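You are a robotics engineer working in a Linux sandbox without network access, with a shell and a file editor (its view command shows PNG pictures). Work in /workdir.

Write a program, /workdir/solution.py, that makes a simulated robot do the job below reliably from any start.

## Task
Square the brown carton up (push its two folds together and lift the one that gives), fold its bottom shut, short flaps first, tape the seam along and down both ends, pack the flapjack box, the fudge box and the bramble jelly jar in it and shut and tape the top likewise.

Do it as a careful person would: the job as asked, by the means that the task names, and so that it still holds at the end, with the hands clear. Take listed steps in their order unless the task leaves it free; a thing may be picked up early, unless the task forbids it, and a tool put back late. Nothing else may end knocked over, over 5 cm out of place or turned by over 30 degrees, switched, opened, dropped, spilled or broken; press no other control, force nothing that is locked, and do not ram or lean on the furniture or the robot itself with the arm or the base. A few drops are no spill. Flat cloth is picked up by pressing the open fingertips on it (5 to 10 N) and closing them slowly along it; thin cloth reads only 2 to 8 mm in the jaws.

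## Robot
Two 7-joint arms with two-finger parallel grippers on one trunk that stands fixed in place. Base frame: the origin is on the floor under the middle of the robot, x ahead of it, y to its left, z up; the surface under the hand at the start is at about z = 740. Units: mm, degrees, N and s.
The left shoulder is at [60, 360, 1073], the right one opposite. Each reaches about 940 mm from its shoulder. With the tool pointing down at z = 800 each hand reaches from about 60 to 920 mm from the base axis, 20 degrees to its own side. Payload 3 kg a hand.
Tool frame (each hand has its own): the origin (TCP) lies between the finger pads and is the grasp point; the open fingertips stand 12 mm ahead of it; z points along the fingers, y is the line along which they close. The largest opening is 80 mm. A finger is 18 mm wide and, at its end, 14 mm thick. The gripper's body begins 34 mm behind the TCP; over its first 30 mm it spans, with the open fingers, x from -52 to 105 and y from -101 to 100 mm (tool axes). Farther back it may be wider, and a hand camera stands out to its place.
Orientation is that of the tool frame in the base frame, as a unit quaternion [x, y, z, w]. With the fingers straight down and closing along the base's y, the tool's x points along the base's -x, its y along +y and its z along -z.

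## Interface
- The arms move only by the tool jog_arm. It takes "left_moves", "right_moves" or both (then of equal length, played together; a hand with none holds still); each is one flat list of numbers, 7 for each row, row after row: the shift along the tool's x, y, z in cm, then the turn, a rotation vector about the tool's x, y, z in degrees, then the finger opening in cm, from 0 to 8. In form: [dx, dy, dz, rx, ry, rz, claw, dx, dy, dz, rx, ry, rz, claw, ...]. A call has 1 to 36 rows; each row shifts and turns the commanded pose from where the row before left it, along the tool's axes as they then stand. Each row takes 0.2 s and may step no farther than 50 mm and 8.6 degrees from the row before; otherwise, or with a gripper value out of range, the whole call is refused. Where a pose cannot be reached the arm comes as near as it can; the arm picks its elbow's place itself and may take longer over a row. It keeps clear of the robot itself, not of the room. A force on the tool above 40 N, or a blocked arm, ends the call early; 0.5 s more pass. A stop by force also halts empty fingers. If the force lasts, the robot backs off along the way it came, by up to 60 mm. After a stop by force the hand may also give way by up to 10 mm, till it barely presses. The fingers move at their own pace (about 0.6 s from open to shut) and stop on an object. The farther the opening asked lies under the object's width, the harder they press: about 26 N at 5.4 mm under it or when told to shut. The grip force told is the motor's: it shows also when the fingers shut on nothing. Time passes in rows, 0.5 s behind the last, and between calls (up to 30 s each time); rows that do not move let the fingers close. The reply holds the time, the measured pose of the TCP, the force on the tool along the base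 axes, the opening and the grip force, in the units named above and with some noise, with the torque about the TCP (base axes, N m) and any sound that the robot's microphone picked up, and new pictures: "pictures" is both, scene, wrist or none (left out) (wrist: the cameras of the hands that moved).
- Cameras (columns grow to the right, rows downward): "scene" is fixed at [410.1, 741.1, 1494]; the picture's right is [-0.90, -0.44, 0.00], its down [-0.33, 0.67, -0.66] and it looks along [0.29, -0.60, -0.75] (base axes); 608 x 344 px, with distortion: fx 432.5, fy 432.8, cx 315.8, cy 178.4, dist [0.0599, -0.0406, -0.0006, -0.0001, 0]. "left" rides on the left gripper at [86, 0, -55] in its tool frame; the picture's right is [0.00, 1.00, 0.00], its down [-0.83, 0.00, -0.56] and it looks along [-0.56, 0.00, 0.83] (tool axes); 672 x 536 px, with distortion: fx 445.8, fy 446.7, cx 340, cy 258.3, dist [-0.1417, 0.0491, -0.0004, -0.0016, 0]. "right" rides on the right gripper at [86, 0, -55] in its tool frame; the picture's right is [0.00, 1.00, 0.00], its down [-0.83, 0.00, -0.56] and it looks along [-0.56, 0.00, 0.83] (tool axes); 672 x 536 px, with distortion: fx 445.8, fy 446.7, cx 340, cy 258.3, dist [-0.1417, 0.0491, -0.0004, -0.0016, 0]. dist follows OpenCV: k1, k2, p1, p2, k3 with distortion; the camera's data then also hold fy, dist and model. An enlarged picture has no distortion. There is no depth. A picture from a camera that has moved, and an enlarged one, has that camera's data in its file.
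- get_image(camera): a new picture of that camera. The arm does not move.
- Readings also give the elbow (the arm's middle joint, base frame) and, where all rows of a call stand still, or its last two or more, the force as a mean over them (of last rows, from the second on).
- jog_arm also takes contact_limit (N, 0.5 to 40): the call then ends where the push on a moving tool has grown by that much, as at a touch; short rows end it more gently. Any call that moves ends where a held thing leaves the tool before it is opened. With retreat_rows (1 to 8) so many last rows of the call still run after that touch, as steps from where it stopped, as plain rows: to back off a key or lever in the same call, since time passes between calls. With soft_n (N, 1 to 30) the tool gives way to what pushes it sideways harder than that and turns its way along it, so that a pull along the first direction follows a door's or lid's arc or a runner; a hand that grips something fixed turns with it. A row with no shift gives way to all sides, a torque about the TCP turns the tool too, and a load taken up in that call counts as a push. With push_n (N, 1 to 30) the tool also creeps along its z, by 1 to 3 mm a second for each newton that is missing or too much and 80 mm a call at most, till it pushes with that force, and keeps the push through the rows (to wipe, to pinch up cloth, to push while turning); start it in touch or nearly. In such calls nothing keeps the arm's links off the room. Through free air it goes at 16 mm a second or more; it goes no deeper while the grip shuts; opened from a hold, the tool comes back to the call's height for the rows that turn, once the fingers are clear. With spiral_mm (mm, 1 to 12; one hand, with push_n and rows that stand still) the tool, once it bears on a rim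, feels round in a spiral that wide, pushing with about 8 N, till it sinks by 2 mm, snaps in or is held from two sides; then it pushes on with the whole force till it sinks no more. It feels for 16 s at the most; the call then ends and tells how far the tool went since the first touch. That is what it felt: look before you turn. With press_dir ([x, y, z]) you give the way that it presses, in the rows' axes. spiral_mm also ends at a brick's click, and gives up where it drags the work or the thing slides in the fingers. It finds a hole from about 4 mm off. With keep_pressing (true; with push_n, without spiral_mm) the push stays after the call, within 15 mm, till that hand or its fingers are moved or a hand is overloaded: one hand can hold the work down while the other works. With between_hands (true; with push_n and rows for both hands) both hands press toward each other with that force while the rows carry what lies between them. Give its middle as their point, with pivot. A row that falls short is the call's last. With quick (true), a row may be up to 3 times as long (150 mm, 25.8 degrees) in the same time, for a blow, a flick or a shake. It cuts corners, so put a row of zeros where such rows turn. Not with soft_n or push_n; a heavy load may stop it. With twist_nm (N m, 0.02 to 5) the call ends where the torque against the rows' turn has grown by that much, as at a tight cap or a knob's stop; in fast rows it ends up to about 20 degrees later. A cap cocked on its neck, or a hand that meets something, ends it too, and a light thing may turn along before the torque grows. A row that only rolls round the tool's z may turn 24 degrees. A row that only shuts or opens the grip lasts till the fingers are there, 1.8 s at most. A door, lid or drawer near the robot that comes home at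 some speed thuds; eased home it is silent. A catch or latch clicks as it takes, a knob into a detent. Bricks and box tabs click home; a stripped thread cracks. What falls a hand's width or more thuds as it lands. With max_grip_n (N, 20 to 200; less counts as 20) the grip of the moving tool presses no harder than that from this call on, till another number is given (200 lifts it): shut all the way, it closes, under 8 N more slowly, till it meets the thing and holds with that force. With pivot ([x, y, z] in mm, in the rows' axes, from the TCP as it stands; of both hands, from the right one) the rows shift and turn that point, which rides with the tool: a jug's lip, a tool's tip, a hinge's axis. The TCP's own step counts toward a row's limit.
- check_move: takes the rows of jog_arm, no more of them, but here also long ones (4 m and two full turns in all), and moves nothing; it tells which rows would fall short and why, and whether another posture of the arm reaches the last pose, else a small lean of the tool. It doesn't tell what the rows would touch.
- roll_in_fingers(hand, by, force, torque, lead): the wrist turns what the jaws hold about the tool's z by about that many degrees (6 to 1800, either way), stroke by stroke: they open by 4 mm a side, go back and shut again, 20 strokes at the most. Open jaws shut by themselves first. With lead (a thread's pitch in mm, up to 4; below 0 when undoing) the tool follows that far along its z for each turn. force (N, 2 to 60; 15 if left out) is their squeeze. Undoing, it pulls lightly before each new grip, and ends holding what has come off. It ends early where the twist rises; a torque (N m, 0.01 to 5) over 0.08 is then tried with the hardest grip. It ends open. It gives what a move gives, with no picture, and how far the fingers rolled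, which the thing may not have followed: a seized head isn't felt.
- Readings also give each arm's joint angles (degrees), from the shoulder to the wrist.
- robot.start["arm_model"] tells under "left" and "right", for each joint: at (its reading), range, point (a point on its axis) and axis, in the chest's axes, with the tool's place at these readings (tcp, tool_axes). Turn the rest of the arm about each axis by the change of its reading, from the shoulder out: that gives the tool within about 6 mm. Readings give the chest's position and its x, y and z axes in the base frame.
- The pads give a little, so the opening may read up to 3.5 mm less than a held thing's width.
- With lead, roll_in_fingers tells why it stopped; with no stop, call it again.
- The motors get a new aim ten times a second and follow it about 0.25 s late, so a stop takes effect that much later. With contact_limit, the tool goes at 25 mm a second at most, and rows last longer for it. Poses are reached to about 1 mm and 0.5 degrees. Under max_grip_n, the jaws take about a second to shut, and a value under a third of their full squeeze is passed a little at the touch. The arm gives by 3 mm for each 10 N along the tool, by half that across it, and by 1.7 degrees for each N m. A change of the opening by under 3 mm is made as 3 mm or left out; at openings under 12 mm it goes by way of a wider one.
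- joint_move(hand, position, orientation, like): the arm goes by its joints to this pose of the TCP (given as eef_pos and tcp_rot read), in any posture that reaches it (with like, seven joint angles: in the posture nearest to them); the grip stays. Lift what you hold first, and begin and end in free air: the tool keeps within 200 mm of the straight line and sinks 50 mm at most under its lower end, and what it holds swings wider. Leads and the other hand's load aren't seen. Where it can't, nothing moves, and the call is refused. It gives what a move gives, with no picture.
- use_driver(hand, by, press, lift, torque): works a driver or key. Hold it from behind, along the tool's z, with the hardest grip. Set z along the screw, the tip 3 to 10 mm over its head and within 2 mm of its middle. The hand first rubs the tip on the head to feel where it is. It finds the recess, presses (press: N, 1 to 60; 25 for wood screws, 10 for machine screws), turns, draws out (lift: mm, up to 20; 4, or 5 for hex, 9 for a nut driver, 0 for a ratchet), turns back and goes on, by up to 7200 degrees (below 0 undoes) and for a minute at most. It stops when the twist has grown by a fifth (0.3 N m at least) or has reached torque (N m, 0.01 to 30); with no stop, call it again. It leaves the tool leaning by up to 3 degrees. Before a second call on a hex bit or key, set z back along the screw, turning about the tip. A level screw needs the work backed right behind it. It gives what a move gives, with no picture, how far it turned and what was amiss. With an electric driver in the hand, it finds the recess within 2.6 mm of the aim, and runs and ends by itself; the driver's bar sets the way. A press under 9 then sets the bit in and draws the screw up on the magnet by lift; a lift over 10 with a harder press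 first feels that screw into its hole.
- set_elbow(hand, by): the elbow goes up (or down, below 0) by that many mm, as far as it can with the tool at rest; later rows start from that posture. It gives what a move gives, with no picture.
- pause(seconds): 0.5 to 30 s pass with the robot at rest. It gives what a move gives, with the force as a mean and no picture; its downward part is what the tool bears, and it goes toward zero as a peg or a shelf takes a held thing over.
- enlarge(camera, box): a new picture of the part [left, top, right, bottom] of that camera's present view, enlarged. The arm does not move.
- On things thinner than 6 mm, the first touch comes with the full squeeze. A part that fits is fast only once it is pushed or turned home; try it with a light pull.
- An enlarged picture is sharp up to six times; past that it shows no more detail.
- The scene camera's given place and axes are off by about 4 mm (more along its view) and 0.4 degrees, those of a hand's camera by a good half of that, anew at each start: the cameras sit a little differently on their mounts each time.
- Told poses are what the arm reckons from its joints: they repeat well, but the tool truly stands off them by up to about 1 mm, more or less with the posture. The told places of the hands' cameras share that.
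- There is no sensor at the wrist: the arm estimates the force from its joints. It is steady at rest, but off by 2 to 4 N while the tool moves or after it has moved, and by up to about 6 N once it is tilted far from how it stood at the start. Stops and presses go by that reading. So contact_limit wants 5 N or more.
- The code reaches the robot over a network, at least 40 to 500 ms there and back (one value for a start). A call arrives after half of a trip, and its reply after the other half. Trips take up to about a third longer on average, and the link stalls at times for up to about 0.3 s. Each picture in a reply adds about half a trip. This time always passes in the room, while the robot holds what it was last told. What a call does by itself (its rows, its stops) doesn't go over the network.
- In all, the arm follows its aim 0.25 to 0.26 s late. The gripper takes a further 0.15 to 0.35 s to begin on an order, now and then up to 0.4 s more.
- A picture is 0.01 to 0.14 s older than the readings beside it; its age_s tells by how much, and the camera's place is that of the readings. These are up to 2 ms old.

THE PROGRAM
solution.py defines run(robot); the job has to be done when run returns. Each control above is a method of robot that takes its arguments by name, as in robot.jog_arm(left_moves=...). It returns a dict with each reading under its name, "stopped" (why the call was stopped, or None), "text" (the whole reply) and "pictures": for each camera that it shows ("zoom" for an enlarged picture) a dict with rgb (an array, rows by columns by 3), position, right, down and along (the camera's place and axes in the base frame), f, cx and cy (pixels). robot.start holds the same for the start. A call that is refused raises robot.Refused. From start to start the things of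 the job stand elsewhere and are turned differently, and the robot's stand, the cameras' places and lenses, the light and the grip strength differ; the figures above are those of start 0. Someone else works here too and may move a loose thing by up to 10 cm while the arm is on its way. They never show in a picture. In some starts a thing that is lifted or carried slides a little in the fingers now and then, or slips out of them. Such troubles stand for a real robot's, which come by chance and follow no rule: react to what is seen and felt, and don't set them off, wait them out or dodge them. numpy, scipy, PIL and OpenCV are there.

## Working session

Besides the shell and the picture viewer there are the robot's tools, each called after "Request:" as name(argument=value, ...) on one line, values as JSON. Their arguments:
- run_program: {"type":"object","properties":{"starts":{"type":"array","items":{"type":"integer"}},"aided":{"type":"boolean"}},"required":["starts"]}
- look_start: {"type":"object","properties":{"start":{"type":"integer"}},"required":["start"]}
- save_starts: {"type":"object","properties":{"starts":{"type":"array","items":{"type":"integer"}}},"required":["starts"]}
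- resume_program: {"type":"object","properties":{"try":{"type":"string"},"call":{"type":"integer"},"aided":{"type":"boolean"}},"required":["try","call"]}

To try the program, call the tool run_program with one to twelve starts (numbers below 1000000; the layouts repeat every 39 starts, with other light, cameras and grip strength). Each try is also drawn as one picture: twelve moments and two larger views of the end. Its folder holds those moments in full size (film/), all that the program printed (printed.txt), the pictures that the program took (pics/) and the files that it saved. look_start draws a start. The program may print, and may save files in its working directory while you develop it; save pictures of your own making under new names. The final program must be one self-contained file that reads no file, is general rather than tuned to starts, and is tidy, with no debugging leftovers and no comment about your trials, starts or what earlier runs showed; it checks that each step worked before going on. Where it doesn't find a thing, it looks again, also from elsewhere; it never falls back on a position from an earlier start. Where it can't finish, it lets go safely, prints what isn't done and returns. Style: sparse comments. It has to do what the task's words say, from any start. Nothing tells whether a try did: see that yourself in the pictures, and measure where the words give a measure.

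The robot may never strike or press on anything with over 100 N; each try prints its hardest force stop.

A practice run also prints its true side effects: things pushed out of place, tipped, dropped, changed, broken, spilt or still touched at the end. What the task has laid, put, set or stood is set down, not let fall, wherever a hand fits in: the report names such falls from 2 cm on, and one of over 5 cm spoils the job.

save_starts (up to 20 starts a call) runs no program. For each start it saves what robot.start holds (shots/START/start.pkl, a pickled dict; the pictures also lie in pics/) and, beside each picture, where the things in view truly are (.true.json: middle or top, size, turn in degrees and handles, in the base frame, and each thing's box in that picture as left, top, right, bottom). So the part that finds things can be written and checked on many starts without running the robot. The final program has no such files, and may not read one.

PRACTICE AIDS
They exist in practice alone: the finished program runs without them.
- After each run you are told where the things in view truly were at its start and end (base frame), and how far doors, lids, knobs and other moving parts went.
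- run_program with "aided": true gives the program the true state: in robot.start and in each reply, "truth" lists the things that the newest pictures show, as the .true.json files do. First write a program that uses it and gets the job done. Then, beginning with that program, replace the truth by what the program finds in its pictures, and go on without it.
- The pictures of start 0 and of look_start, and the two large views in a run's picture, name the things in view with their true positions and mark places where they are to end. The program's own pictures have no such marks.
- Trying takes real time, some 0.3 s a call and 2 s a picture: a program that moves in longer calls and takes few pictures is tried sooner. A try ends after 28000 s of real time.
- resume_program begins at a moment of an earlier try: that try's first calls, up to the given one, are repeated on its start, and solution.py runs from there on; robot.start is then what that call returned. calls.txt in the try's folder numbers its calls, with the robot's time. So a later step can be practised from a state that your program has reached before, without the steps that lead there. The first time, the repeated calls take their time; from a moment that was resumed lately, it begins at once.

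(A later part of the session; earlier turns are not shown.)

```bash
cd /workdir; cat src/40_vision.py
```

```text
# Sight. A colour is the logarithm of red and of blue over green.
COLOURS = {'blue': [(-.22, .16)], 'navy': [(-.44, .41)], 'grey': [(-.02, .02)], 'beige': [(.08, -.13)], 'brown': [(.19, -.28)],
           'orange': [(.38, -.62)], 'green': [(-.42, -.27)], 'pink': [(.35, .16)], 'red': [(.8, -.03), (.45, -.03)]}
BORDER, SHRINK, EDGE_DOUBT = 24, 4, 3
Edges = collections.namedtuple('Edges', 'view rows pixels scale sought')


class Fit(collections.namedtuple('Fit', 'pose form spread share count')):
    """Beside the result: how uncertain its place is, and what share and number of outline points lie on edges."""

    @property
    def sure(self):
        return self.spread < 4 and self.share > .25 and self.count > 20


class Camera:
    """What is learnt about a camera: its colour cast, and its shift and turn on its mount."""

    def __init__(self):
        self.cast, self.slip = np.zeros(2, np.float32), np.zeros(6)


class View:
    def __init__(self, picture, camera, hidden):
        height, width = picture['rgb'].shape[:2]
        K = np.array([[picture['f'], 0, picture['cx']], [0, picture.get('fy', picture['f']), picture['cy']], [0, 0, 1]])
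        self.camera, self.size = camera, (width + 2 * BORDER, height + 2 * BORDER)
        self.focus, self.centre = K.diagonal()[:2], K[:2, 2] + BORDER
        self.pose = pose(picture['position'], np.column_stack([picture[axis] for axis in ('right', 'down', 'along')]))
        maps = cv2.initUndistortRectifyMap(K, vec(*picture.get('dist', [0] * 5)), None, K + BORDER * np.outer(X + Y, Z), self.size, cv2.CV_32FC1)
        rgb = cv2.GaussianBlur(cv2.remap(picture['rgb'].astype(np.float32), *maps, cv2.INTER_LINEAR), (0, 0), 1) + 4
        self.chroma = np.log(rgb[..., ::2] / rgb[..., 1:2])
        clear = ((np.abs(maps[0] - width / 2) < width / 2 - 4) & (np.abs(maps[1] - height / 2) < height / 2 - 4)).astype(np.uint8)
        self.clear = clear & ~cv2.dilate(self.shadow(hidden), np.ones((13, 13), np.uint8))
        self.weight = self.clear * np.clip(rgb.max(2) / 20 - .5, 0, 1)

    def project(self, P, slip=None):
        """The pixels and the depths of the points."""
        slip = self.camera.slip if slip is None else slip
        T = self.pose @ pose(slip[:3], cv2.Rodrigues(np.radians(slip[3:]))[0])
        P = (P - T[:3, 3]) @ T[:3, :3]
        return P[..., :2] / np.maximum(P[..., 2:], 1) * self.focus + self.centre, P[..., 2]

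    def hulls(self, clouds):
        """For each cloud of points its number, the numbers of the points round its outline, and their pixels."""
        for k, (pixels, depth) in enumerate(zip(*self.project(clouds))):
            ahead = np.flatnonzero(depth > 15)
            if len(ahead) > 2:
                ring = ahead[cv2.convexHull(pixels[ahead].astype(np.float32), returnPoints=False)[:, 0]]
                yield k, ring, pixels[ring]

    def shadow(self, solids):
        mask = np.zeros(self.size[::-1], np.uint8)
        for _, _, hull in self.hulls(wires(solids)):
            cv2.fillConvexPoly(mask, np.int32(16 * hull), 1, shift=4)
        return mask

    def warmth(self, grid):
        """How much more red than blue shows at a grid of points."""
        return cv2.remap(self.chroma, np.float32(self.project(grid)[0]), None, cv2.INTER_LINEAR) @ (1, -1)

    def evidence(self, colours, neutral=()):
        """1 where one of the colours shows, -1 where another does, 0 where a neutral one or nothing does."""
        red, blue = cv2.split(self.chroma - self.camera.cast)

        def nearest(names):
            return np.sqrt(np.min([(red - r) ** 2 + (blue - b) ** 2 for name in names for r, b in COLOURS[name]], 0))

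        own, other = nearest(colours), nearest(set(COLOURS) - {*colours, *neutral})
        between = nearest(neutral) if neutral else np.inf
        lead = np.maximum(np.minimum(other, between) - own, 0) - np.maximum(np.minimum(own, between) - other, 0)
        return np.float32(np.clip(lead / .08, -1, 1) * self.weight)


def balance(views, thing):
    """Sets the cameras' casts so that the thing has its colour."""
    for camera in 2 * list({view.camera for view in views}):
        seen = np.vstack([view.chroma[(view.shadow(thing.solids()) * view.weight > .5) & (view.evidence(thing.colours, thing.neutral) >= 0)]
                          for view in views if view.camera is camera])
        if len(seen) > 1000:
            camera.cast = np.float32(np.median(seen, 0) - COLOURS[thing.colours[0]][0])


def wires(solids):
    return np.reshape([solid.wire() for solid in solids], (-1, 84, 3))


class Finder:
    """Finds one thing in some views."""

    def __init__(self, thing, views, covers=()):
        self.thing, self.views = thing, views
        self.maps = [view.evidence(thing.colours, thing.neutral) * (1 - view.shadow(covers)) for view in views]
        self.small = [cv2.resize(m, None, fx=1 / SHRINK, fy=1 / SHRINK, interpolation=cv2.INTER_AREA) for m in self.maps]

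    def score(self, clouds):
        """How well the thing's colour fills the outline and keeps out of a rim round it, and how much of it is inside."""
        score = inside = 0
        for view, small in zip(self.views, self.small):
            hulls = [np.int32(16 * (hull + .5) / SHRINK - 8) for _, _, hull in view.hulls(clouds)]
            canvas, own = np.zeros(small.shape, np.uint8), np.maximum(small, 0)
            cv2.polylines(canvas, hulls, True, 2, self.thing.rim, shift=4)
            for hull in hulls:
                cv2.fillConvexPoly(canvas, hull, 1, shift=4)
            score += np.vdot(canvas == 1, small) - 2 * np.vdot(canvas == 2, own)
            inside += np.vdot(canvas == 1, own)
        return score, inside

    def search(self, seeds, form, step, tries=2):
        """Climbs from the best of the seeds to the best pose. Gives its score and the pose."""
        clouds, found = wires(self.thing.marks(ORIGIN, form)), []
        moves = np.array([(cos(a), sin(a), 0) for a in range(0, 360, 60)] + [Z, -Z]) * (1, 1, 50 / np.abs(clouds).max())

        def rate(poses):
            return np.array([self.score(apply(T, clouds)) for T in poses])

        ratings = rate(seeds)
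        for k in np.unique(np.argsort(-ratings, 0)[:tries]):
            score, T, stride = ratings[k, 0], seeds[k], step / 2
            for _ in range(40):
                near = [T @ planar(*stride * move) for move in moves]
                scores = rate(near)[:, 0]
                score, T, stride = (scores.max(), near[scores.argmax()], stride) if scores.max() > score else (score, T, stride / 2)
                if stride < 2:
                    break
            found.append((score, T))
        return max(found, key=lambda f: f[0])

    def find(self, seeds, board):
        """The best fit of the thing near one of the seeds, or None if it does not show."""
        thing, best = self.thing, None
        start = self.search(seeds, thing.guesses(np.inf)[0][0], thing.step)[1]
        for form, doubt in thing.guesses(board.inset(start)):
            score, T = self.search([start @ turn(Z, a) for a in thing.yaws], form, thing.step / 2, 1)
            found, = fit([(self, T, form, doubt)])
            if score > 0 and found.sure and (not best or found.count > 1.15 * best.count):
                best = found
        return best

    def edges(self, T, form, reach):
        """For each view: points of the outline (as mixtures of wire points), and the edges that show across it there."""
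        marks, across = self.thing.marks(T, form), np.arange(-reach - 4, reach + 5)
        clouds = wires(marks)
        for view, evidence in zip(self.views, self.maps):
            rows = [(k, i, j, t, *unit((b - a)[::-1] * (1, -1))) for k, ring, hull in view.hulls(clouds)
                    for i, j, a, b in zip(ring, np.roll(ring, -1), hull, np.roll(hull, -1, 0))
                    for n in [round(np.linalg.norm(clouds[k, i] - clouds[k, j]) / 4)] for t in (np.arange(n) + .5) / max(n, 1)]
            rows = np.reshape(rows, (-1, 6))
            pixels, depth = view.project(mixed(clouds, rows))
            lines = np.float32(pixels[:, None] + across[:, None] * rows[:, None, 4:])

            def along(image):
                return cv2.remap(image, lines, None, cv2.INTER_LINEAR)

            shown = along(view.clear).all(1) & (along(view.shadow(marks))[:, reach + 6] == 0) if len(rows) else []
            if not np.any(shown):
                continue
            rows, pixels, depth, lines = rows[shown], pixels[shown], depth[shown], lines[shown]
            runs, chroma = cv2.blur(along(evidence), (3, 1)), along(view.chroma)
            inside, outside = runs[:, 1:-7], runs[:, 7:-1]
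            change = np.linalg.norm(chroma[:, 2:] - chroma[:, :-2], axis=2)
            strength = change[:, 3:-3] * (inside - outside) * (inside > -.3)
            n, k = np.arange(len(rows)), strength.argmax(1)
            a, b, c = (change[n, k + d] for d in (2, 3, 4))
            offset = k - reach + np.clip((c - a) / np.maximum(2 * (2 * b - a - c), 1e-6), -1, 1)
            seen = strength[n, k] > .07
            yield Edges(view, rows[seen], (pixels + offset[:, None] * rows[:, 4:])[seen], depth[seen] / view.focus[0], len(rows))


def mixed(clouds, rows):
    k, i, j = rows[:, :3].T.astype(int)
    return clouds[k, i] + rows[:, 3:4] * (clouds[k, j] - clouds[k, i])


def fit(guesses, leeway=30, cameras=(), reaches=(12, 7, 4, 3)):
    """Lays the things' outlines on the edges that show, from a guess (finder, pose, form, doubt) for each;
    the slips of the cameras that are given are found along with them."""
    priors = [vec(leeway, leeway, leeway / 2, *doubt) for *_, doubt in guesses] + [vec(1.5, 1.5, 1.5, .17, .17, .17)] * len(cameras)
    cuts, prior = np.cumsum([len(p) for p in priors])[:-1], np.concatenate(priors)

    def states(x):
        return [(T @ planar(*p[:3]), np.add(form, p[3:])) for (_, T, form, _), p in zip(guesses, np.split(x * prior, cuts))]

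    def misses(x):
        slips, out = dict(zip(cameras, np.split(x * prior, cuts)[len(guesses):])), []
        for (finder, *_), state, group in zip(guesses, states(x), edges):
            clouds = wires(finder.thing.marks(*state))
            out.append(np.concatenate([[]] + [
                ((e.view.project(mixed(clouds, e.rows), slips.get(e.view.camera))[0] - e.pixels) * e.rows[:, 4:]).sum(1) * e.scale for e in group]))
        return out

    x = np.zeros(len(prior))
    for reach in reaches:
        edges = [list(finder.edges(*state, reach)) for (finder, *_), state in zip(guesses, states(x))]
        r, first = np.concatenate(misses(x)), x
        J = np.column_stack([np.concatenate(misses(x + 1e-3 * e)) - r for e in np.eye(len(x))]) / 1e-3
        for _ in range(8):
            weights = 1 / (1 + ((r + J @ (x - first)) / (.3 * reach)) ** 2) / EDGE_DOUBT ** 2
            H = J.T @ (weights[:, None] * J) + np.eye(len(x))
            x = np.linalg.solve(H, J.T @ (weights * (J @ first - r)))
        for camera, slip in zip(cameras, np.split(x * prior, cuts)[len(guesses):]):
            camera.slip = slip
    spreads = np.split(np.sqrt(inv(H).diagonal()) * prior, cuts)
    return [Fit(*state, spread[:2].max(), (np.abs(r) < 1.5).sum() / max(1, sum(e.sought for e in group)), (np.abs(r) < 1.5).sum())
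            for state, spread, r, group in zip(states(x), spreads, misses(x), edges)]


class Eyes:
    """Takes pictures and keeps the things' poses up to date from them."""

    def __init__(self, bot, board):
        self.bot, self.board, self.cameras = bot, board, collections.defaultdict(Camera)

    def view(self, name, reply=None):
        bot = self.bot
        picture = (reply or bot.call('get_image', camera=name))['pictures'][name]
        if name in HANDS:
            hidden = [part.moved(bot.measured(name)) for part in hand_parts(bot.width(name))[4:] + bot.load[name]]
        else:
            hidden = [Box(shift(x, y, z), [-r] * 3, [r] * 3) for h in HANDS for x, y, z, r in bot.arm[h].balls(bot.joints(h))[0]]
        return View(picture, self.cameras[name], hidden)

    def find(self, thing, views, centre, reach, covers=()):
        """Searches round the centre. True if the thing shows there. What `covers` holds might be taken for a lying jar."""
        looks = [copy.copy(thing).lies(lying) for lying in (False, True)] if isinstance(thing, Jar) else [thing]
        fits = [Finder(look, views, covers if k else ()).find(look.seeds(centre, reach), self.board) for k, look in enumerate(looks)]
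        k = np.argmax([found.share - .2 * k if found else -1 for k, found in enumerate(fits)])
        self.bot.note('find', thing.name, [found and '%.1f %.2f %d' % found[2:] for found in fits])
        if fits[k]:
            thing.pose, thing.form, thing.views = fits[k].pose, fits[k].form, views
            if isinstance(thing, Jar) and thing.lies(k).lying:
                thing.pose = max(thing.pose, thing.pose @ planar(4, 0, 180), key=lambda T: sum(
                    np.vdot(view.shadow(thing.lid(T, thing.form)), view.evidence(['red'])) for view in views))
        return bool(fits[k])

    def unmoved(self, thing, views):
        """Whether the views show the thing where it is thought to be; a small thing's pose is refined by them."""
        finder, T = Finder(thing, views), thing.pose
        doubt = thing.guesses(self.board.inset(T))[-1][1]
        here, = fit([(finder, T, thing.form, doubt)], leeway=3)
        other, = fit([(finder, finder.search(thing.seeds(T, (60, 60)), thing.form, thing.step)[1], thing.form, doubt)], leeway=10)
        self.bot.note('confirm', thing.name, '%.1f' % apart(here.pose, T), '%.1f %.2f %d' % here[2:], '%.1f %d' % (apart(other.pose, T), other.count))
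        near, far = (apart(found.pose, T, 0 if isinstance(thing, Jar) else 1) for found in (here, other))
        if not here.sure or near > 9 or (other.count > 1.15 * here.count and far > 9):
            return False
        if thing.views and isinstance(thing, (Good, Gun)):
            thing.pose, thing.form = fit([(Finder(thing, [*thing.views, *views]), T, thing.form, doubt)], reaches=(7, 5, 4))[0][:2]
        return True

    def shows(self, good, carton, views):
        """Whether the good's colour shows in the carton's opening."""
        opening = [Box(carton.frame, (-LENGTH, -WIDTH, SHORT_WALL), (LENGTH, WIDTH, LONG_WALL))]
        counts = [(view.shadow(opening) * view.evidence(good.colours, good.neutral) > .5).sum() for view in views]
        self.bot.note('shows', counts)
        return max(counts, default=0) > 200

    def stayed(self, carton, before):
        """For each number of the carton's form: whether the views fit better with that flap, or the whole carton, as it was."""
        def outline(thing, form):
            found, = fit([(Finder(thing, carton.views), carton.pose, form, thing.doubt)], reaches=(7, 4, 3))
            return found.count, np.array([view.shadow(thing.marks(*found[:2])) for view in carton.views]) > 0

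        def fits_better(thing, form):
            other_count, other = outline(thing, form)
            added = evidence[other & ~covered & (np.array([view.weight for view in carton.views]) > .5)]
            self.bot.note('%d' % (other_count - count), len(added), '%.2f;' % np.append(added, 0).mean())
            return other_count > count + (15 if len(added) > 500 else 50) and added.sum() >= .6 * len(added)

        (count, covered), was = outline(carton, carton.form), (0, *before.up * 2)
        evidence = np.array(Finder(carton, carton.views).maps)
        if before.lying != carton.lying:
            return np.full(5, fits_better(before, before.form))
        return np.array([abs(was[k] - carton.form[k]) > 25 and fits_better(carton, np.where(np.arange(5) == k, was, carton.form))
                         for k in range(5)])

    def shows_roller(self, T, view):
        """Whether the tape round the gun's roller shows at that pose."""
        out, across = np.arange(-4, 30), np.arange(-60, 61)
        warmth = view.warmth(apply(T, out[:, None, None] * X + across[:, None] * Z))
        aside = across[np.correlate(warmth[:10].mean(0), np.repeat([-3, 1, -3], [8, 48, 8]), 'valid').argmax() + 32]
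        ahead = out[np.correlate(warmth[:, 45:75].mean(1), np.repeat([1, -1], 4), 'valid').argmax() + 4] - ROLLER_RADIUS
        self.bot.note('roller', aside, ahead)
        return max(abs(aside), abs(ahead)) < 6

    def taped(self, carton):
        """Whether the strip shows along the seam, on both flaps."""
        seam = np.linspace((20 - LENGTH, 0, LONG_WALL + CARD), (LENGTH - 20, 0, LONG_WALL + CARD), 20)
        points, gains = apply(carton.frame, seam + vec(-45, -8, 8, 45)[:, None, None] * Y), []
        for view in carton.views:
            warmth = view.warmth(points)
            gains.append(np.percentile(warmth[1:3].min(0) - warmth[::3].mean(0), 20))
        self.bot.note('strip', ['%.2f' % g for g in gains])
        return max(gains) > .1
```

```bash
cd /workdir; sed -n 1,430p src/50_job.py
```

```text
# Fingers down, camera to the hand's own side.
OUTWARD = {h: facing(-Z, SIDE[h] * Y) for h in HANDS}
# From the fingertips' edge on the side away from the camera, and on its side, to the TCP.
FROM_EDGE, FROM_CAMERA_EDGE = shift(9, 0, -12), shift(-9, 0, -12)
CARRY_LEVEL = BOARD_LEVEL + 260
TABLE_LOW, TABLE_HIGH = (-200, -450, -800), (900, 460, -BOARD_SIZE[2])
FOOTPRINT = Box(ORIGIN, (-135, -84, 0), (135, 84, 60)).points(20)
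PITCHES = [(-65,), (-80,), (-48,)]
SLIDING_STYLES = list(itertools.product((0, -35, 35), (False, True)))
OPEN_TIPS, SHUT_TIPS = [(-9, 0, 12), (9, 0, 12)], corners((-9, -14, 12), (9, 14, 12))

# The tape gun: its roller from its pose, and the hand from the roller.
ROLLER = shift(141.5, -50.5, Gun.height)
GRIP = shift(-177, 33.5, 3) @ turn(Y, 193)
TAPE_DEPTHS = {'far': 7.5, 'seam': 6, 'near': 7, 'blade': 7}
GUN_BALLS = [(*apply(inv(ROLLER @ GRIP), (x, y, Gun.height)), r) for x, y, r in (
    *[(35 + 26 * cos(a), 10 + 26 * sin(a), 35) for a in range(0, 360, 60)], (133, -45, 30), (95, -30, 35), (-100, -17, 27), (-138, -17, 33))]


def leaning(h, angle):
    """Fingers down and inward, the wrist leaning to the hand's own side."""
    return turn(X, -SIDE[h] * angle) @ OUTWARD[h]


def viewing(target, bearing, slope, distance):
    """The hand whose camera sees the target from that bearing, `slope` degrees off the vertical."""
    return shift(target) @ turn(Z, bearing) @ turn(Y, slope) @ shift(0, 0, distance) @ turn(X, 180) @ turn(Y, 34) @ shift(-86, 0, 55)


def on_flap(frame, h, angle, r, gap, R, tips=OPEN_TIPS, half=WIDTH, wall=LONG_WALL, inside=False):
    """The hand, turned like R, with its tips on the flap of its own side, r from the crease."""
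    along, normal = vec(0, -SIDE[h] * sin(angle), cos(angle)), vec(0, SIDE[h] * cos(angle), sin(angle))
    point = vec(0, SIDE[h] * half, wall) + r * along + (-gap if inside else gap + CARD) * normal
    tips, normal = apply(R, tips), -normal if inside else normal
    return frame @ shift(point - tips.mean(0) - normal * ((tips - tips.mean(0)) @ normal).min()) @ R


def both(make, *values):
    return {h: [make(h, *np.atleast_1d(v)) for v in values] for h in HANDS}


def part(plan, first, last=None):
    return {h: path[first:last] for h, path in plan.items()}


def in_turns(legs):
    """One plan from legs that the hands make one after the other."""
    plan = {h: [next(path[0] for hand, path in legs if hand == h)] for h in HANDS[::-1]}
    for hand, path in legs:
        for h in HANDS:
            plan[h] += path if h == hand else plan[h][-1:] * len(path)
    return plan


def squaring_plan(flat, goal, inward, stretch):
    """The right hand is a stop at its fold. The left lifts the other fold and takes it past square.
    The hands in `inward` begin leaning over the carton, clear of what stands beside it; `stretch` tilts the left for reach."""
    def fold(h, angle, squeeze=0, lift=0):
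        frame = blend(flat, goal @ shift(0, WIDTH, 0), np.interp(angle, [6, 70], [0, 1])) @ shift(0, 0, lift)
        first = -20 * (h in inward)
        if h == 'right':
            lean = np.interp(angle, [13, 33, 86], [first, 0, 36])
            y = -2 * WIDTH - CARD * sin(angle) + squeeze + min(lean, 0) / 10
            return frame @ shift(0, y, 2 + 18 * sin(max(lean, 0))) @ leaning(h, lean) @ FROM_EDGE
        # The near finger pushes the fold; the far one steps on to the upper wall and takes over.
        lean = np.interp(angle, [6, 28], [first, 0])
        tilt = np.interp(angle, [54, 68, 78, 86, 110], [stretch, 15, 15, 7.5, 0])
        depth = np.interp(angle, [13, 54, 64, 78, 86, 110, 132], [5 - 7 * sin(stretch), 5, 9, 9, 12, 3, 2])
        yaw = np.interp(angle, [68, 78], [0, -20])
        y, z = 2 * LENGTH * cos(angle) + CARD * sin(min(angle, 90)) - lean / 10, 2 * CARD + 2 * LENGTH * sin(angle)
        return frame @ shift(-30, y - squeeze, z - depth) @ turn(Z, yaw) @ turn(Y, -tilt) @ leaning(h, lean) @ shift(9, 30, -12)

    steps = [(0, 10), (6, 10), (13, 6), (28, 3), (42, 2), (54, 2), (61, 1), (68, 1), (73, 1), (78, 1), 86]
    plan = both(fold, (0, -7, 110), (0, -7, 20), (0, -7), *steps)
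    plan['left'] += [fold('left', a) for a in (93, 101, 110, 118, 125, 132)]
    plan['left'] += [fold('left', *a) for a in ((90, -2, 12), (88, -30, 30), (88, -130, 60))]
    plan['right'] += [fold('right', 86, -15, 10), fold('right', 86, -120, 230)]
    return plan


def tipping_path(carton, here, there, h, pitch):
    """Level fingers squeeze the long walls and tip the carton away by 90 degrees."""
    ends = [LONG_WALL + (CARD if flaps == SHUT else FLAP) for flaps in (carton.down, carton.up)]
    hull = corners((-LENGTH - CARD, 0, -ends[0]), (LENGTH + CARD, 0, ends[1]))
    start, x, z = (90, -30, 20) if carton.lying else (0, -60, 30)

    def hold(t, lift, gap, up=0):
        height = lift - apply(turn(Y, start + 90 * t), hull)[:, 2].min()
        return (blend(here, there, t) @ shift(0, 0, height + up) @ turn(Y, 90 * t) @ shift(x, SIDE[h] * (WIDTH + CARD + gap), z)
                @ turn(Y, pitch) @ leaning(h, 77) @ turn(Z, 180) @ FROM_CAMERA_EDGE)

    turning = [(t, 8, -6) for t in np.linspace(0, 1, 10)]
    return [hold(*a) for a in ((0, 0, 50, 150), (0, 0, 22), (0, 0, -6), *turning, (1, 0, -6), (1, 0, 8), (1, 0, 30, 25), (1, 0, 50, 150))]


def sliding_path(carton, there, h, pitch, camera_up):
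    R = turn(Y, pitch) @ (leaning(h, 55) @ turn(Z, 180) @ FROM_CAMERA_EDGE if camera_up else leaning(h, 45) @ FROM_EDGE)
    return [blend(carton.pose, there, t) @ shift(0, SIDE[h] * (WIDTH + CARD + gap), carton.height + 15 + up) @ R
            for t, gap, up in ((0, 60, 100), (0, 18, 0), (0, -2, 0), (.5, -2, 0), (1, -2, 0), (1, 15, 0), (1, 60, 100))]


def spreading_plan(frame):
    def press(h, angle, gap=0, lift=0):
        return shift(0, 0, lift) @ on_flap(frame, h, -angle, 58, gap, leaning(h, 18), inside=True)

    return both(press, (0, 14, 110), (0, 14), *range(0, 106, 15), 80, 60, 40, (30, 10, 90))


def short_flaps_plan(frame):
    def press(h, angle, gap=0, lift=0):
        R = turn(Z, -76) @ leaning(h, 22) @ turn(Z, 180)
        r = np.interp(angle, [0, 45, 90, 120], [64, 52, 42, 48])
        return shift(0, 0, lift) @ on_flap(frame @ turn(Z, 90), h, angle, r, gap, R, SHUT_TIPS, LENGTH, SHORT_WALL)

    return both(press, (0, 18, 60), (0, 18), *np.linspace(0, 120, 11), 100, 80, 60, 30, (0, 18, 60))


def long_flaps_plan(frame):
    def press(h, angle, gap=0, lift=0):
        lean = np.interp(angle, [-20, 0, 30, 60], [-8, 0, 28, 42])
        if angle > 0:
            return shift(0, 0, lift) @ on_flap(frame, h, angle, np.interp(angle, [30, 90], [68, 54]), gap, leaning(h, lean))
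        # A push under a splayed flap would lift the carton, so the fingers' sides take its edge.
        edge = vec(0, SIDE[h] * (WIDTH + gap - FLAP * sin(angle) + CARD * cos(angle)), LONG_WALL + FLAP * cos(angle) + lift)
        return frame @ shift(edge) @ leaning(h, lean) @ shift(9, 0, np.interp(angle, [-70, 0], [1, 9]))

    return both(press, (-75, 22, 110), (-75, 22), *range(-75, 76, 15), 95, 75, 60, 45, (30, 8), (30, 70, 70))


def pinning_legs(frame):
    """The left fingers keep the short flaps down till the first long flap is over them."""
    pins = [frame @ shift(0, 60, SHORT_WALL + CARD + 12 + z) @ OUTWARD['left'] for z in (80, 50, -21)]
    return [('left', pins), ('right', long_flaps_plan(frame)['right'][:-5]), ('left', pins[::-1])]


def taping_legs(frame, depths=TAPE_DEPTHS):
    """The strip starts on the far wall and ends on the near one, the roller aimed so deep into each face.
    The left hand keeps the carton down."""
    end, top = LENGTH + CARD + ROLLER_RADIUS, LONG_WALL + CARD + ROLLER_RADIUS
    far, seam, near, blade = depths.values()

    def roller(*steps):
        return 'right', [frame @ shift(x, 0, z) @ turn(Y, -tilt) @ facing(-Y, -Z) @ GRIP for x, z, tilt in steps]

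    def astride(z, y=0):
        return frame @ shift(-65, y, LONG_WALL + CARD + z) @ turn(Y, -25) @ facing(-Z, -X) @ FROM_CAMERA_EDGE

    def beside(z, y=58):
        return frame @ shift(-10, y, LONG_WALL + CARD + z) @ leaning('left', 40) @ FROM_CAMERA_EDGE

    return {'above': ('left', [astride(95), astride(60)]),
            'hold': ('left', [astride(-6)]),
            'come': roller((end + 30, 150, -20), (end + 16, 14, -37)),
            'far': roller((end - far, 13, -37)),
            'up': roller((end - far, 46, -37)),
            'over': roller((end + 1, 56, -34), (end + 4, top + 8, -24), (end - 17, top + 8, -5), (end - 19, top - seam, -3)),
            'begin': roller((45, top - seam, 3)),
            'aside': ('left', [astride(45), astride(60, 110), beside(45, 110), beside(15)]),
            'steady': ('left', [beside(-6)]),
            'along': roller((0, top - seam, 10), (30 - end, top - seam, 20), (14 - end, top - seam, 28)),
            'round': roller((-7 - end, top - 3, 48), (-8 - end, 45, 58)),
            'near': roller((near - end, 45, 58)),
            'down': roller((near - end, 13, 58)),
            'cut': roller((near - 2 - end, 13, 52), (near - 4 - end, 13, 53 - 2 * blade)),
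            'off': roller((-20 - end, 17, 53 - 2 * blade)),
            'let go': ('left', [beside(15), beside(110, 150)]),
            'leave': roller((-25 - end, 110, 20))}


def gun_path(place, skew=0):
    """The hand on its way down to the gun's handle, leaning by `skew` away from the wall."""
    return [place @ shift(0, min(z, 55) * sin(skew), z) @ ROLLER @ GRIP @ turn(X, skew) for z in (260, 200, 55, 25, 0)]


def picking_path(good, hold):
    T = good.middle(good.pose, good.form) @ hold
    home = shift(-40, 0, 0)
    return [raised(home @ T @ shift(0, 0, -60), CARRY_LEVEL - 60), T @ shift(0, 0, -40), T, shift(0, 0, 50) @ T, raised(home @ T, CARRY_LEVEL)]


class Job:
    def __init__(self, robot):
        self.bot = Bot(robot)
        self.board, self.flat, self.carton, self.gun = Board(), Flat(), Carton(), Gun()
        self.goods = [Good('flapjack box', 'green', 115, 50, 40), Good('fudge box', 'pink', 85, 48, 36),
                      Jar('bramble jelly jar', 'red', 52, 52, 63).lies(False)]
        self.about = [self.flat, self.gun, *self.goods]
        self.eyes, self.missed, self.laid = Eyes(self.bot, self.board), [], False
        self.work = self.gun_place = self.held = None

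    def furniture(self):
        B = self.board.pose
        return [Box(B, (-355, -2000, -800), (2000, -443, 2000)), Box(B, (-2000, -2000, -800), (2000, -620, 2000)),
                Box(B, TABLE_LOW, TABLE_HIGH), Box(B, (-1500, 470, -800), (20, 2000, 28)),
                Box(B, (-440, 590, 0), (-120, 920, 180)), Box(B, (480, -500, 0), (900, 500, 850)),
                Box(ORIGIN, (-185, -485, 0), (215, 485, 745)), Box(ORIGIN, (-180, -30, 0), (-118, 30, 2000))]

    def solids(self, *but):
        leaflet = Box(self.board.pose @ shift(203, 0, -12) @ turn(Y, -55), (0, -100, -200), (325, 450, 0))
        return [leaflet] + [solid for thing in self.about if thing not in but for solid in thing.solids()]

    def ease(self, plan, opening, *but):
        return self.bot.ease(plan, dict.fromkeys(HANDS, opening), self.furniture(), self.solids(*but))

    def pairings(self, path, styles, opening, *but):
        """Each hand has its own best styles of a path. Gives how well the best pair goes, and pairs to try."""
        ranks = []
        for h in HANDS:
            scores = []
            for style in styles:
                scores.append(self.ease({h: path(h, *style)}, opening, *but))
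                if scores[-1] > .75:
                    break
            ranks.append((max(scores), [styles[i] for i in np.argsort(scores)[::-1][:2]]))
        return min(score for score, _ in ranks), list(itertools.product(*[best for _, best in ranks]))

    def ready(self, plans, opening=None, thing=None, moves=False, again=True):
        grip = opening if isinstance(opening, dict) else dict.fromkeys(HANDS if opening is not None else (), opening)
        own = thing.solids() if thing else []
        try:
            return self.bot.ready(plans, grip, self.furniture(), self.solids(thing), *(((), own) if moves else (own, ())), .1 * again)
        except NoWay:
            if not again:
                raise
        self.rest(*HANDS)
        return self.ready(plans, opening, thing, moves, False)

    def rest(self, *hands):
        for h in hands:
            shoulder = self.bot.arm[h].shoulder
            x, y, _ = self.board.pose[:3, 3] - shoulder
            ahead = planar(*shoulder[:2], np.degrees(np.arctan2(y, x)), BOARD_LEVEL + 340)
            self.ready([{h: [ahead @ turn(Z, SIDE[h] * aside) @ planar(400, 0, -SIDE[h] * yaw) @ facing(-Z, -X)]}
                        for aside in (45, 30, 15, 0) for yaw in (0, 60)], again=False)

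    def view_of(self, h, target, bearings, slopes, distance):
        """The view of a hand's camera from the first of these places that it gets to, as a list that may be empty."""
        try:
            self.ready([{h: [viewing(target, bearing, slope, distance)]} for bearing in bearings for slope in slopes], 80)
        except (NoWay, Stopped):
            return []
        return [self.eyes.view(h)]

    def views_of(self, thing, number, target=None):
        """Another number gives other views."""
        target, views = thing.pose[:3, 3] + thing.height * Z if target is None else target, []
        for h in thing.watchers:
            if not self.bot.load[h] and not (views and isinstance(thing, Good)):
                bearings = np.roll([125, 160, 90, 195, 60], -number) * SIDE[h] + yaw_of(self.board.pose)
                views += self.view_of(h, target, bearings, thing.slopes, thing.range * (1 + .1 * number))
        return views

    def find(self, thing, views, centre, reach):
        covers = [solid for good in self.goods[:2] if good in self.about for solid in good.solids()]
        return bool(views) and self.eyes.find(thing, views, centre, reach, covers)

    def sees(self, thing):
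        views = []
        for number in range(3):
            views += self.views_of(thing, number)
            if self.find(thing, views, thing.pose, [120 + 60 * number] * 2):
                return True
        return False

    def locate(self, thing):
        if not self.sees(thing):
            raise Trouble('the %s is not to be seen' % thing.name)

    def confirm(self, thing):
        """Looks from where the hands are."""
        hands = [h for h in HANDS if apart(self.bot.aim[h], thing.pose, 0) < 300 and (h == 'left' or self.gun in self.about)]
        return not hands or self.eyes.unmoved(thing, [self.eyes.view(h) for h in hands])

    def expect(self, fault, *state):
        """Looks whether the carton has come into this state."""
        carton, before = self.carton, copy.copy(self.carton)
        carton.becomes(*state)
        stayed = self.eyes.stayed(carton, before) if self.sees(carton) else np.ones(5, bool)
        if stayed.any():
            form = np.where(stayed, before.form, carton.form)
            carton.becomes(before.up, before.down, before.lying)
            carton.form = form
            raise Trouble(fault)

    def find_board(self):
        """The flat carton is found first; it tells the cameras' casts and where to seek the board."""
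        bot, eyes, flat = self.bot, self.eyes, self.flat
        views, scene = [eyes.view(h, bot.robot.start) for h in HANDS], eyes.view('scene', bot.robot.start)
        seeds = [planar(x, y, yaw, BOARD_LEVEL) for x in range(350, 900, 80) for y in range(-700, 700, 80) for yaw in range(-60, 61, 30)]
        for twist in (40, -80, 40, None):
            fits = []
            for warmth in (.07, -.07, 0):
                for h in HANDS:
                    eyes.cameras[h].cast = np.float32([warmth, -warmth])
                fits.append(Finder(flat, views).find(seeds, self.board))
            if any(fits):
                break
            if twist is None:
                raise Trouble('the flat carton is not to be seen')
            bot.move({h: [shift(0, 0, 30) @ bot.aim[h] @ turn(Z, twist)] for h in HANDS})
            views += [eyes.view(h) for h in HANDS]
        flat.pose = max(filter(None, fits), key=lambda found: found.count).pose
        balance(views + [scene], flat)
        self.board.pose = Finder(self.board, views + [scene], flat.solids()).search(self.board.seeds(flat.pose, (100, 200)), (), 50)[1]
        return views

    def survey(self):
        """Finds everything, and from several views of board and carton how the hands' cameras sit."""
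        board, flat = self.board, self.flat
        first, views = self.find_board(), []
        for h in HANDS:
            bearings = vec(125, 160, 90, 195, 60) * SIDE[h] + yaw_of(board.pose)
            for target, order, distance in ((flat.pose[:3, 3], 0, 450), (flat.pose[:3, 3], 2, 450), (apply(board.pose, 300 * SIDE[h] * Y), 1, 380)):
                views += self.view_of(h, target, np.roll(bearings, -order), flat.slopes, distance)
        balance(first + views, board)
        if not self.find(flat, views, flat.pose, (120, 120)):
            self.locate(flat)
        finder = Finder(board, first + views, flat.solids())
        guesses = [(finder, finder.search([board.pose], (), 30)[1], (), ()), (Finder(flat, flat.views), flat.pose, (), ())]
        fits = fit(guesses, cameras=[self.eyes.cameras[h] for h in HANDS], reaches=(12, 8, 5, 4, 3))
        if not fits[0].sure:
            raise Trouble('the packing board is not to be seen')
        board.pose, flat.pose = (found.pose for found in fits)
        self.note('survey %.2f %.2f' % (fits[0].share, fits[1].share))
        for thing in self.about[1:]:
            for v, u in ((0, 300), (0, -300), (100, 380), (0, 0), (None, None)):
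                if self.find(thing, views, board.pose, (240, 500)):
                    break
                if u is None:
                    raise Trouble('the %s is not to be seen' % thing.name)
                views = views[-6:] + self.views_of(thing, 2, apply(board.pose, (v, u, 0)))

    def approach(self, thing, make, opening, options=((),), moves=False, lead=0):
        """Goes to the start of the plan that `make` gives for one of the options, and `lead` steps on,
        and looks from there whether the thing is still in its place."""
        doubted = None
        for _ in range(4):
            plans = [make(*option) for option in options]
            k = self.ready(plans, opening, thing, moves)
            if lead:
                self.bot.move(part(plans[k], 1, 1 + lead), step=30)
            if (doubted is not None and apart(doubted, thing.pose, 1) < 4) or self.confirm(thing):
                return make(*options[k])
            if lead:
                self.bot.move(part(plans[k], 0, 1))
            doubted = thing.pose
            self.locate(thing)
        raise Trouble('the %s does not stay in its place' % thing.name)

    def approach_both(self, path, styles, opening):
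        options = self.pairings(path, styles, opening, self.carton)[1]
        return self.approach(self.carton, lambda *pair: {h: path(h, *s) for h, s in zip(HANDS, pair)}, opening, options, True)

    def taping_ease(self, frame, *but):
        self.bot.holds('right', balls=GUN_BALLS)
        ease = self.ease(in_turns(taping_legs(frame).values()), 22, *but)
        self.bot.holds('right')
        return ease

    def taping_eases(self, place):
        carton = self.carton
        yield margin(FOOTPRINT, [carton.pose, place], self.solids(carton)) / 20
        yield self.taping_ease(place @ shift(0, 0, carton.height), carton, self.gun)
        yield 2 * self.pairings(partial(sliding_path, carton, place), SLIDING_STYLES, 80, carton)[0]

    def working_eases(self, place):
        bottom, top = (place @ shift(0, 0, LONG_WALL + z) for z in (FLAP, CARD))
        yield np.interp(margin(FOOTPRINT, [place], self.solids(self.flat, *self.goods)), [5, 40], [0, 1])
        yield np.interp(margin(FOOTPRINT, [place], self.solids(self.flat)), [-30, 30, 50, 75], [.1, .4, .45, 1])
        yield self.taping_ease(top, *self.about)
        yield self.taping_ease(bottom, self.flat, self.gun)
        for lying in (False, True):
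            sample = Carton()
            sample.becomes(SHUT, OPEN, lying)
            yield self.pairings(partial(tipping_path, sample, place, place), PITCHES, 40, self.flat)[0]
        for frame in (bottom, top):
            yield self.ease(in_turns(pinning_legs(frame)), 80, self.flat)
            yield 3 * self.ease(short_flaps_plan(frame), 0, self.flat)

    def best_place(self, likely, eases):
        """The place on the board whose least ease is greatest; the farther the search goes from the likely one, the less will do."""
        board, best = self.board.pose, (0, None)
        places = [board @ planar(v, u, yaw) for v in (-35, -60, -82, -104) for u in (115, *range(-20, 251, 30)) for yaw in range(-36, 61, 6)]
        for count, place in enumerate(sorted(places, key=partial(apart, likely))):
            score = 1
            for ease in eases(place):
                score = min(score, ease)
                if score <= best[0]:
                    break
            else:
                best = score, place
                self.bot.note('station', ii(apply(inv(board), place[:3, 3])), round(yaw_of(inv(board) @ place)), count, '%.2f' % score)
            if best[0] > max(.1, .65 - count / 120):
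                break
        if not best[0]:
            raise Trouble('there is no place on the board where both arms can work')
        return best[1]

    def choose_station(self):
        """The place where both arms can do all the work on the carton."""
        board, slant = self.board.pose, -yaw_of(self.board.pose)
        v = np.interp(np.linalg.norm(board[:2, 3]), [590, 690], [-35, -82]) - slant / 2
        self.work = self.best_place(board @ planar(v, 10 + 2.3 * slant, 1.4 * slant - 20), self.working_eases)

    def choose_squaring(self):
        """Where the flat carton must lie to be squared up, where it then ends, and which hands lean inward."""
        board, flat, near, best = self.board.pose, self.flat.pose, self.solids(self.flat), (0,)
        outline, tube = self.flat.parts(ORIGIN, ())[0].points(20), corners((-130, -84, 10), (130, 84, 40))
        v0, u0 = apply(inv(board), flat[:3, 3])[:2]
        v1, u1 = apply(inv(board), self.work[:3, 3])[:2]
        order = -1 if abs(yaw_of(board)) > 25 else 1
        for stretch, v, u in itertools.product((0, 15)[::order], (v0, *(-20, -75)[::order]), (u0, -18, -33, 0, -48)):
            start = flat if (v, u) == (v0, u0) else board @ planar(v, u, 0)
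            way = 1 if start is flat else margin(outline, [blend(flat, start, .3), start], near) / 5
            for goal in (board @ planar(v1, u1, 0), board @ planar(-120, 115, 0)):
                for inward in ((), ('left',), ('right',), HANDS):
                    plan = squaring_plan(start, goal, inward, stretch)
                    score = min(way, margin(tube, [goal], near) / 10, self.bot.freedom(plan, dict.fromkeys(HANDS, 60), [], near))
                    if score > .55:
                        break
                if score > best[0]:
                    best = max(best, (min(score, self.ease(plan, 60, self.flat)), start, goal, inward, stretch), key=lambda b: b[0])
                    self.bot.note('squaring', round(v), round(u), ii(apply(inv(board), goal[:3, 3])), inward, stretch, '%.2f %.2f' % (score, best[0]))
                if best[0] > .55:
                    return best[1:]
        if not best[0]:
            raise Trouble('there is no room to square the carton up')
        return best[1:]
```

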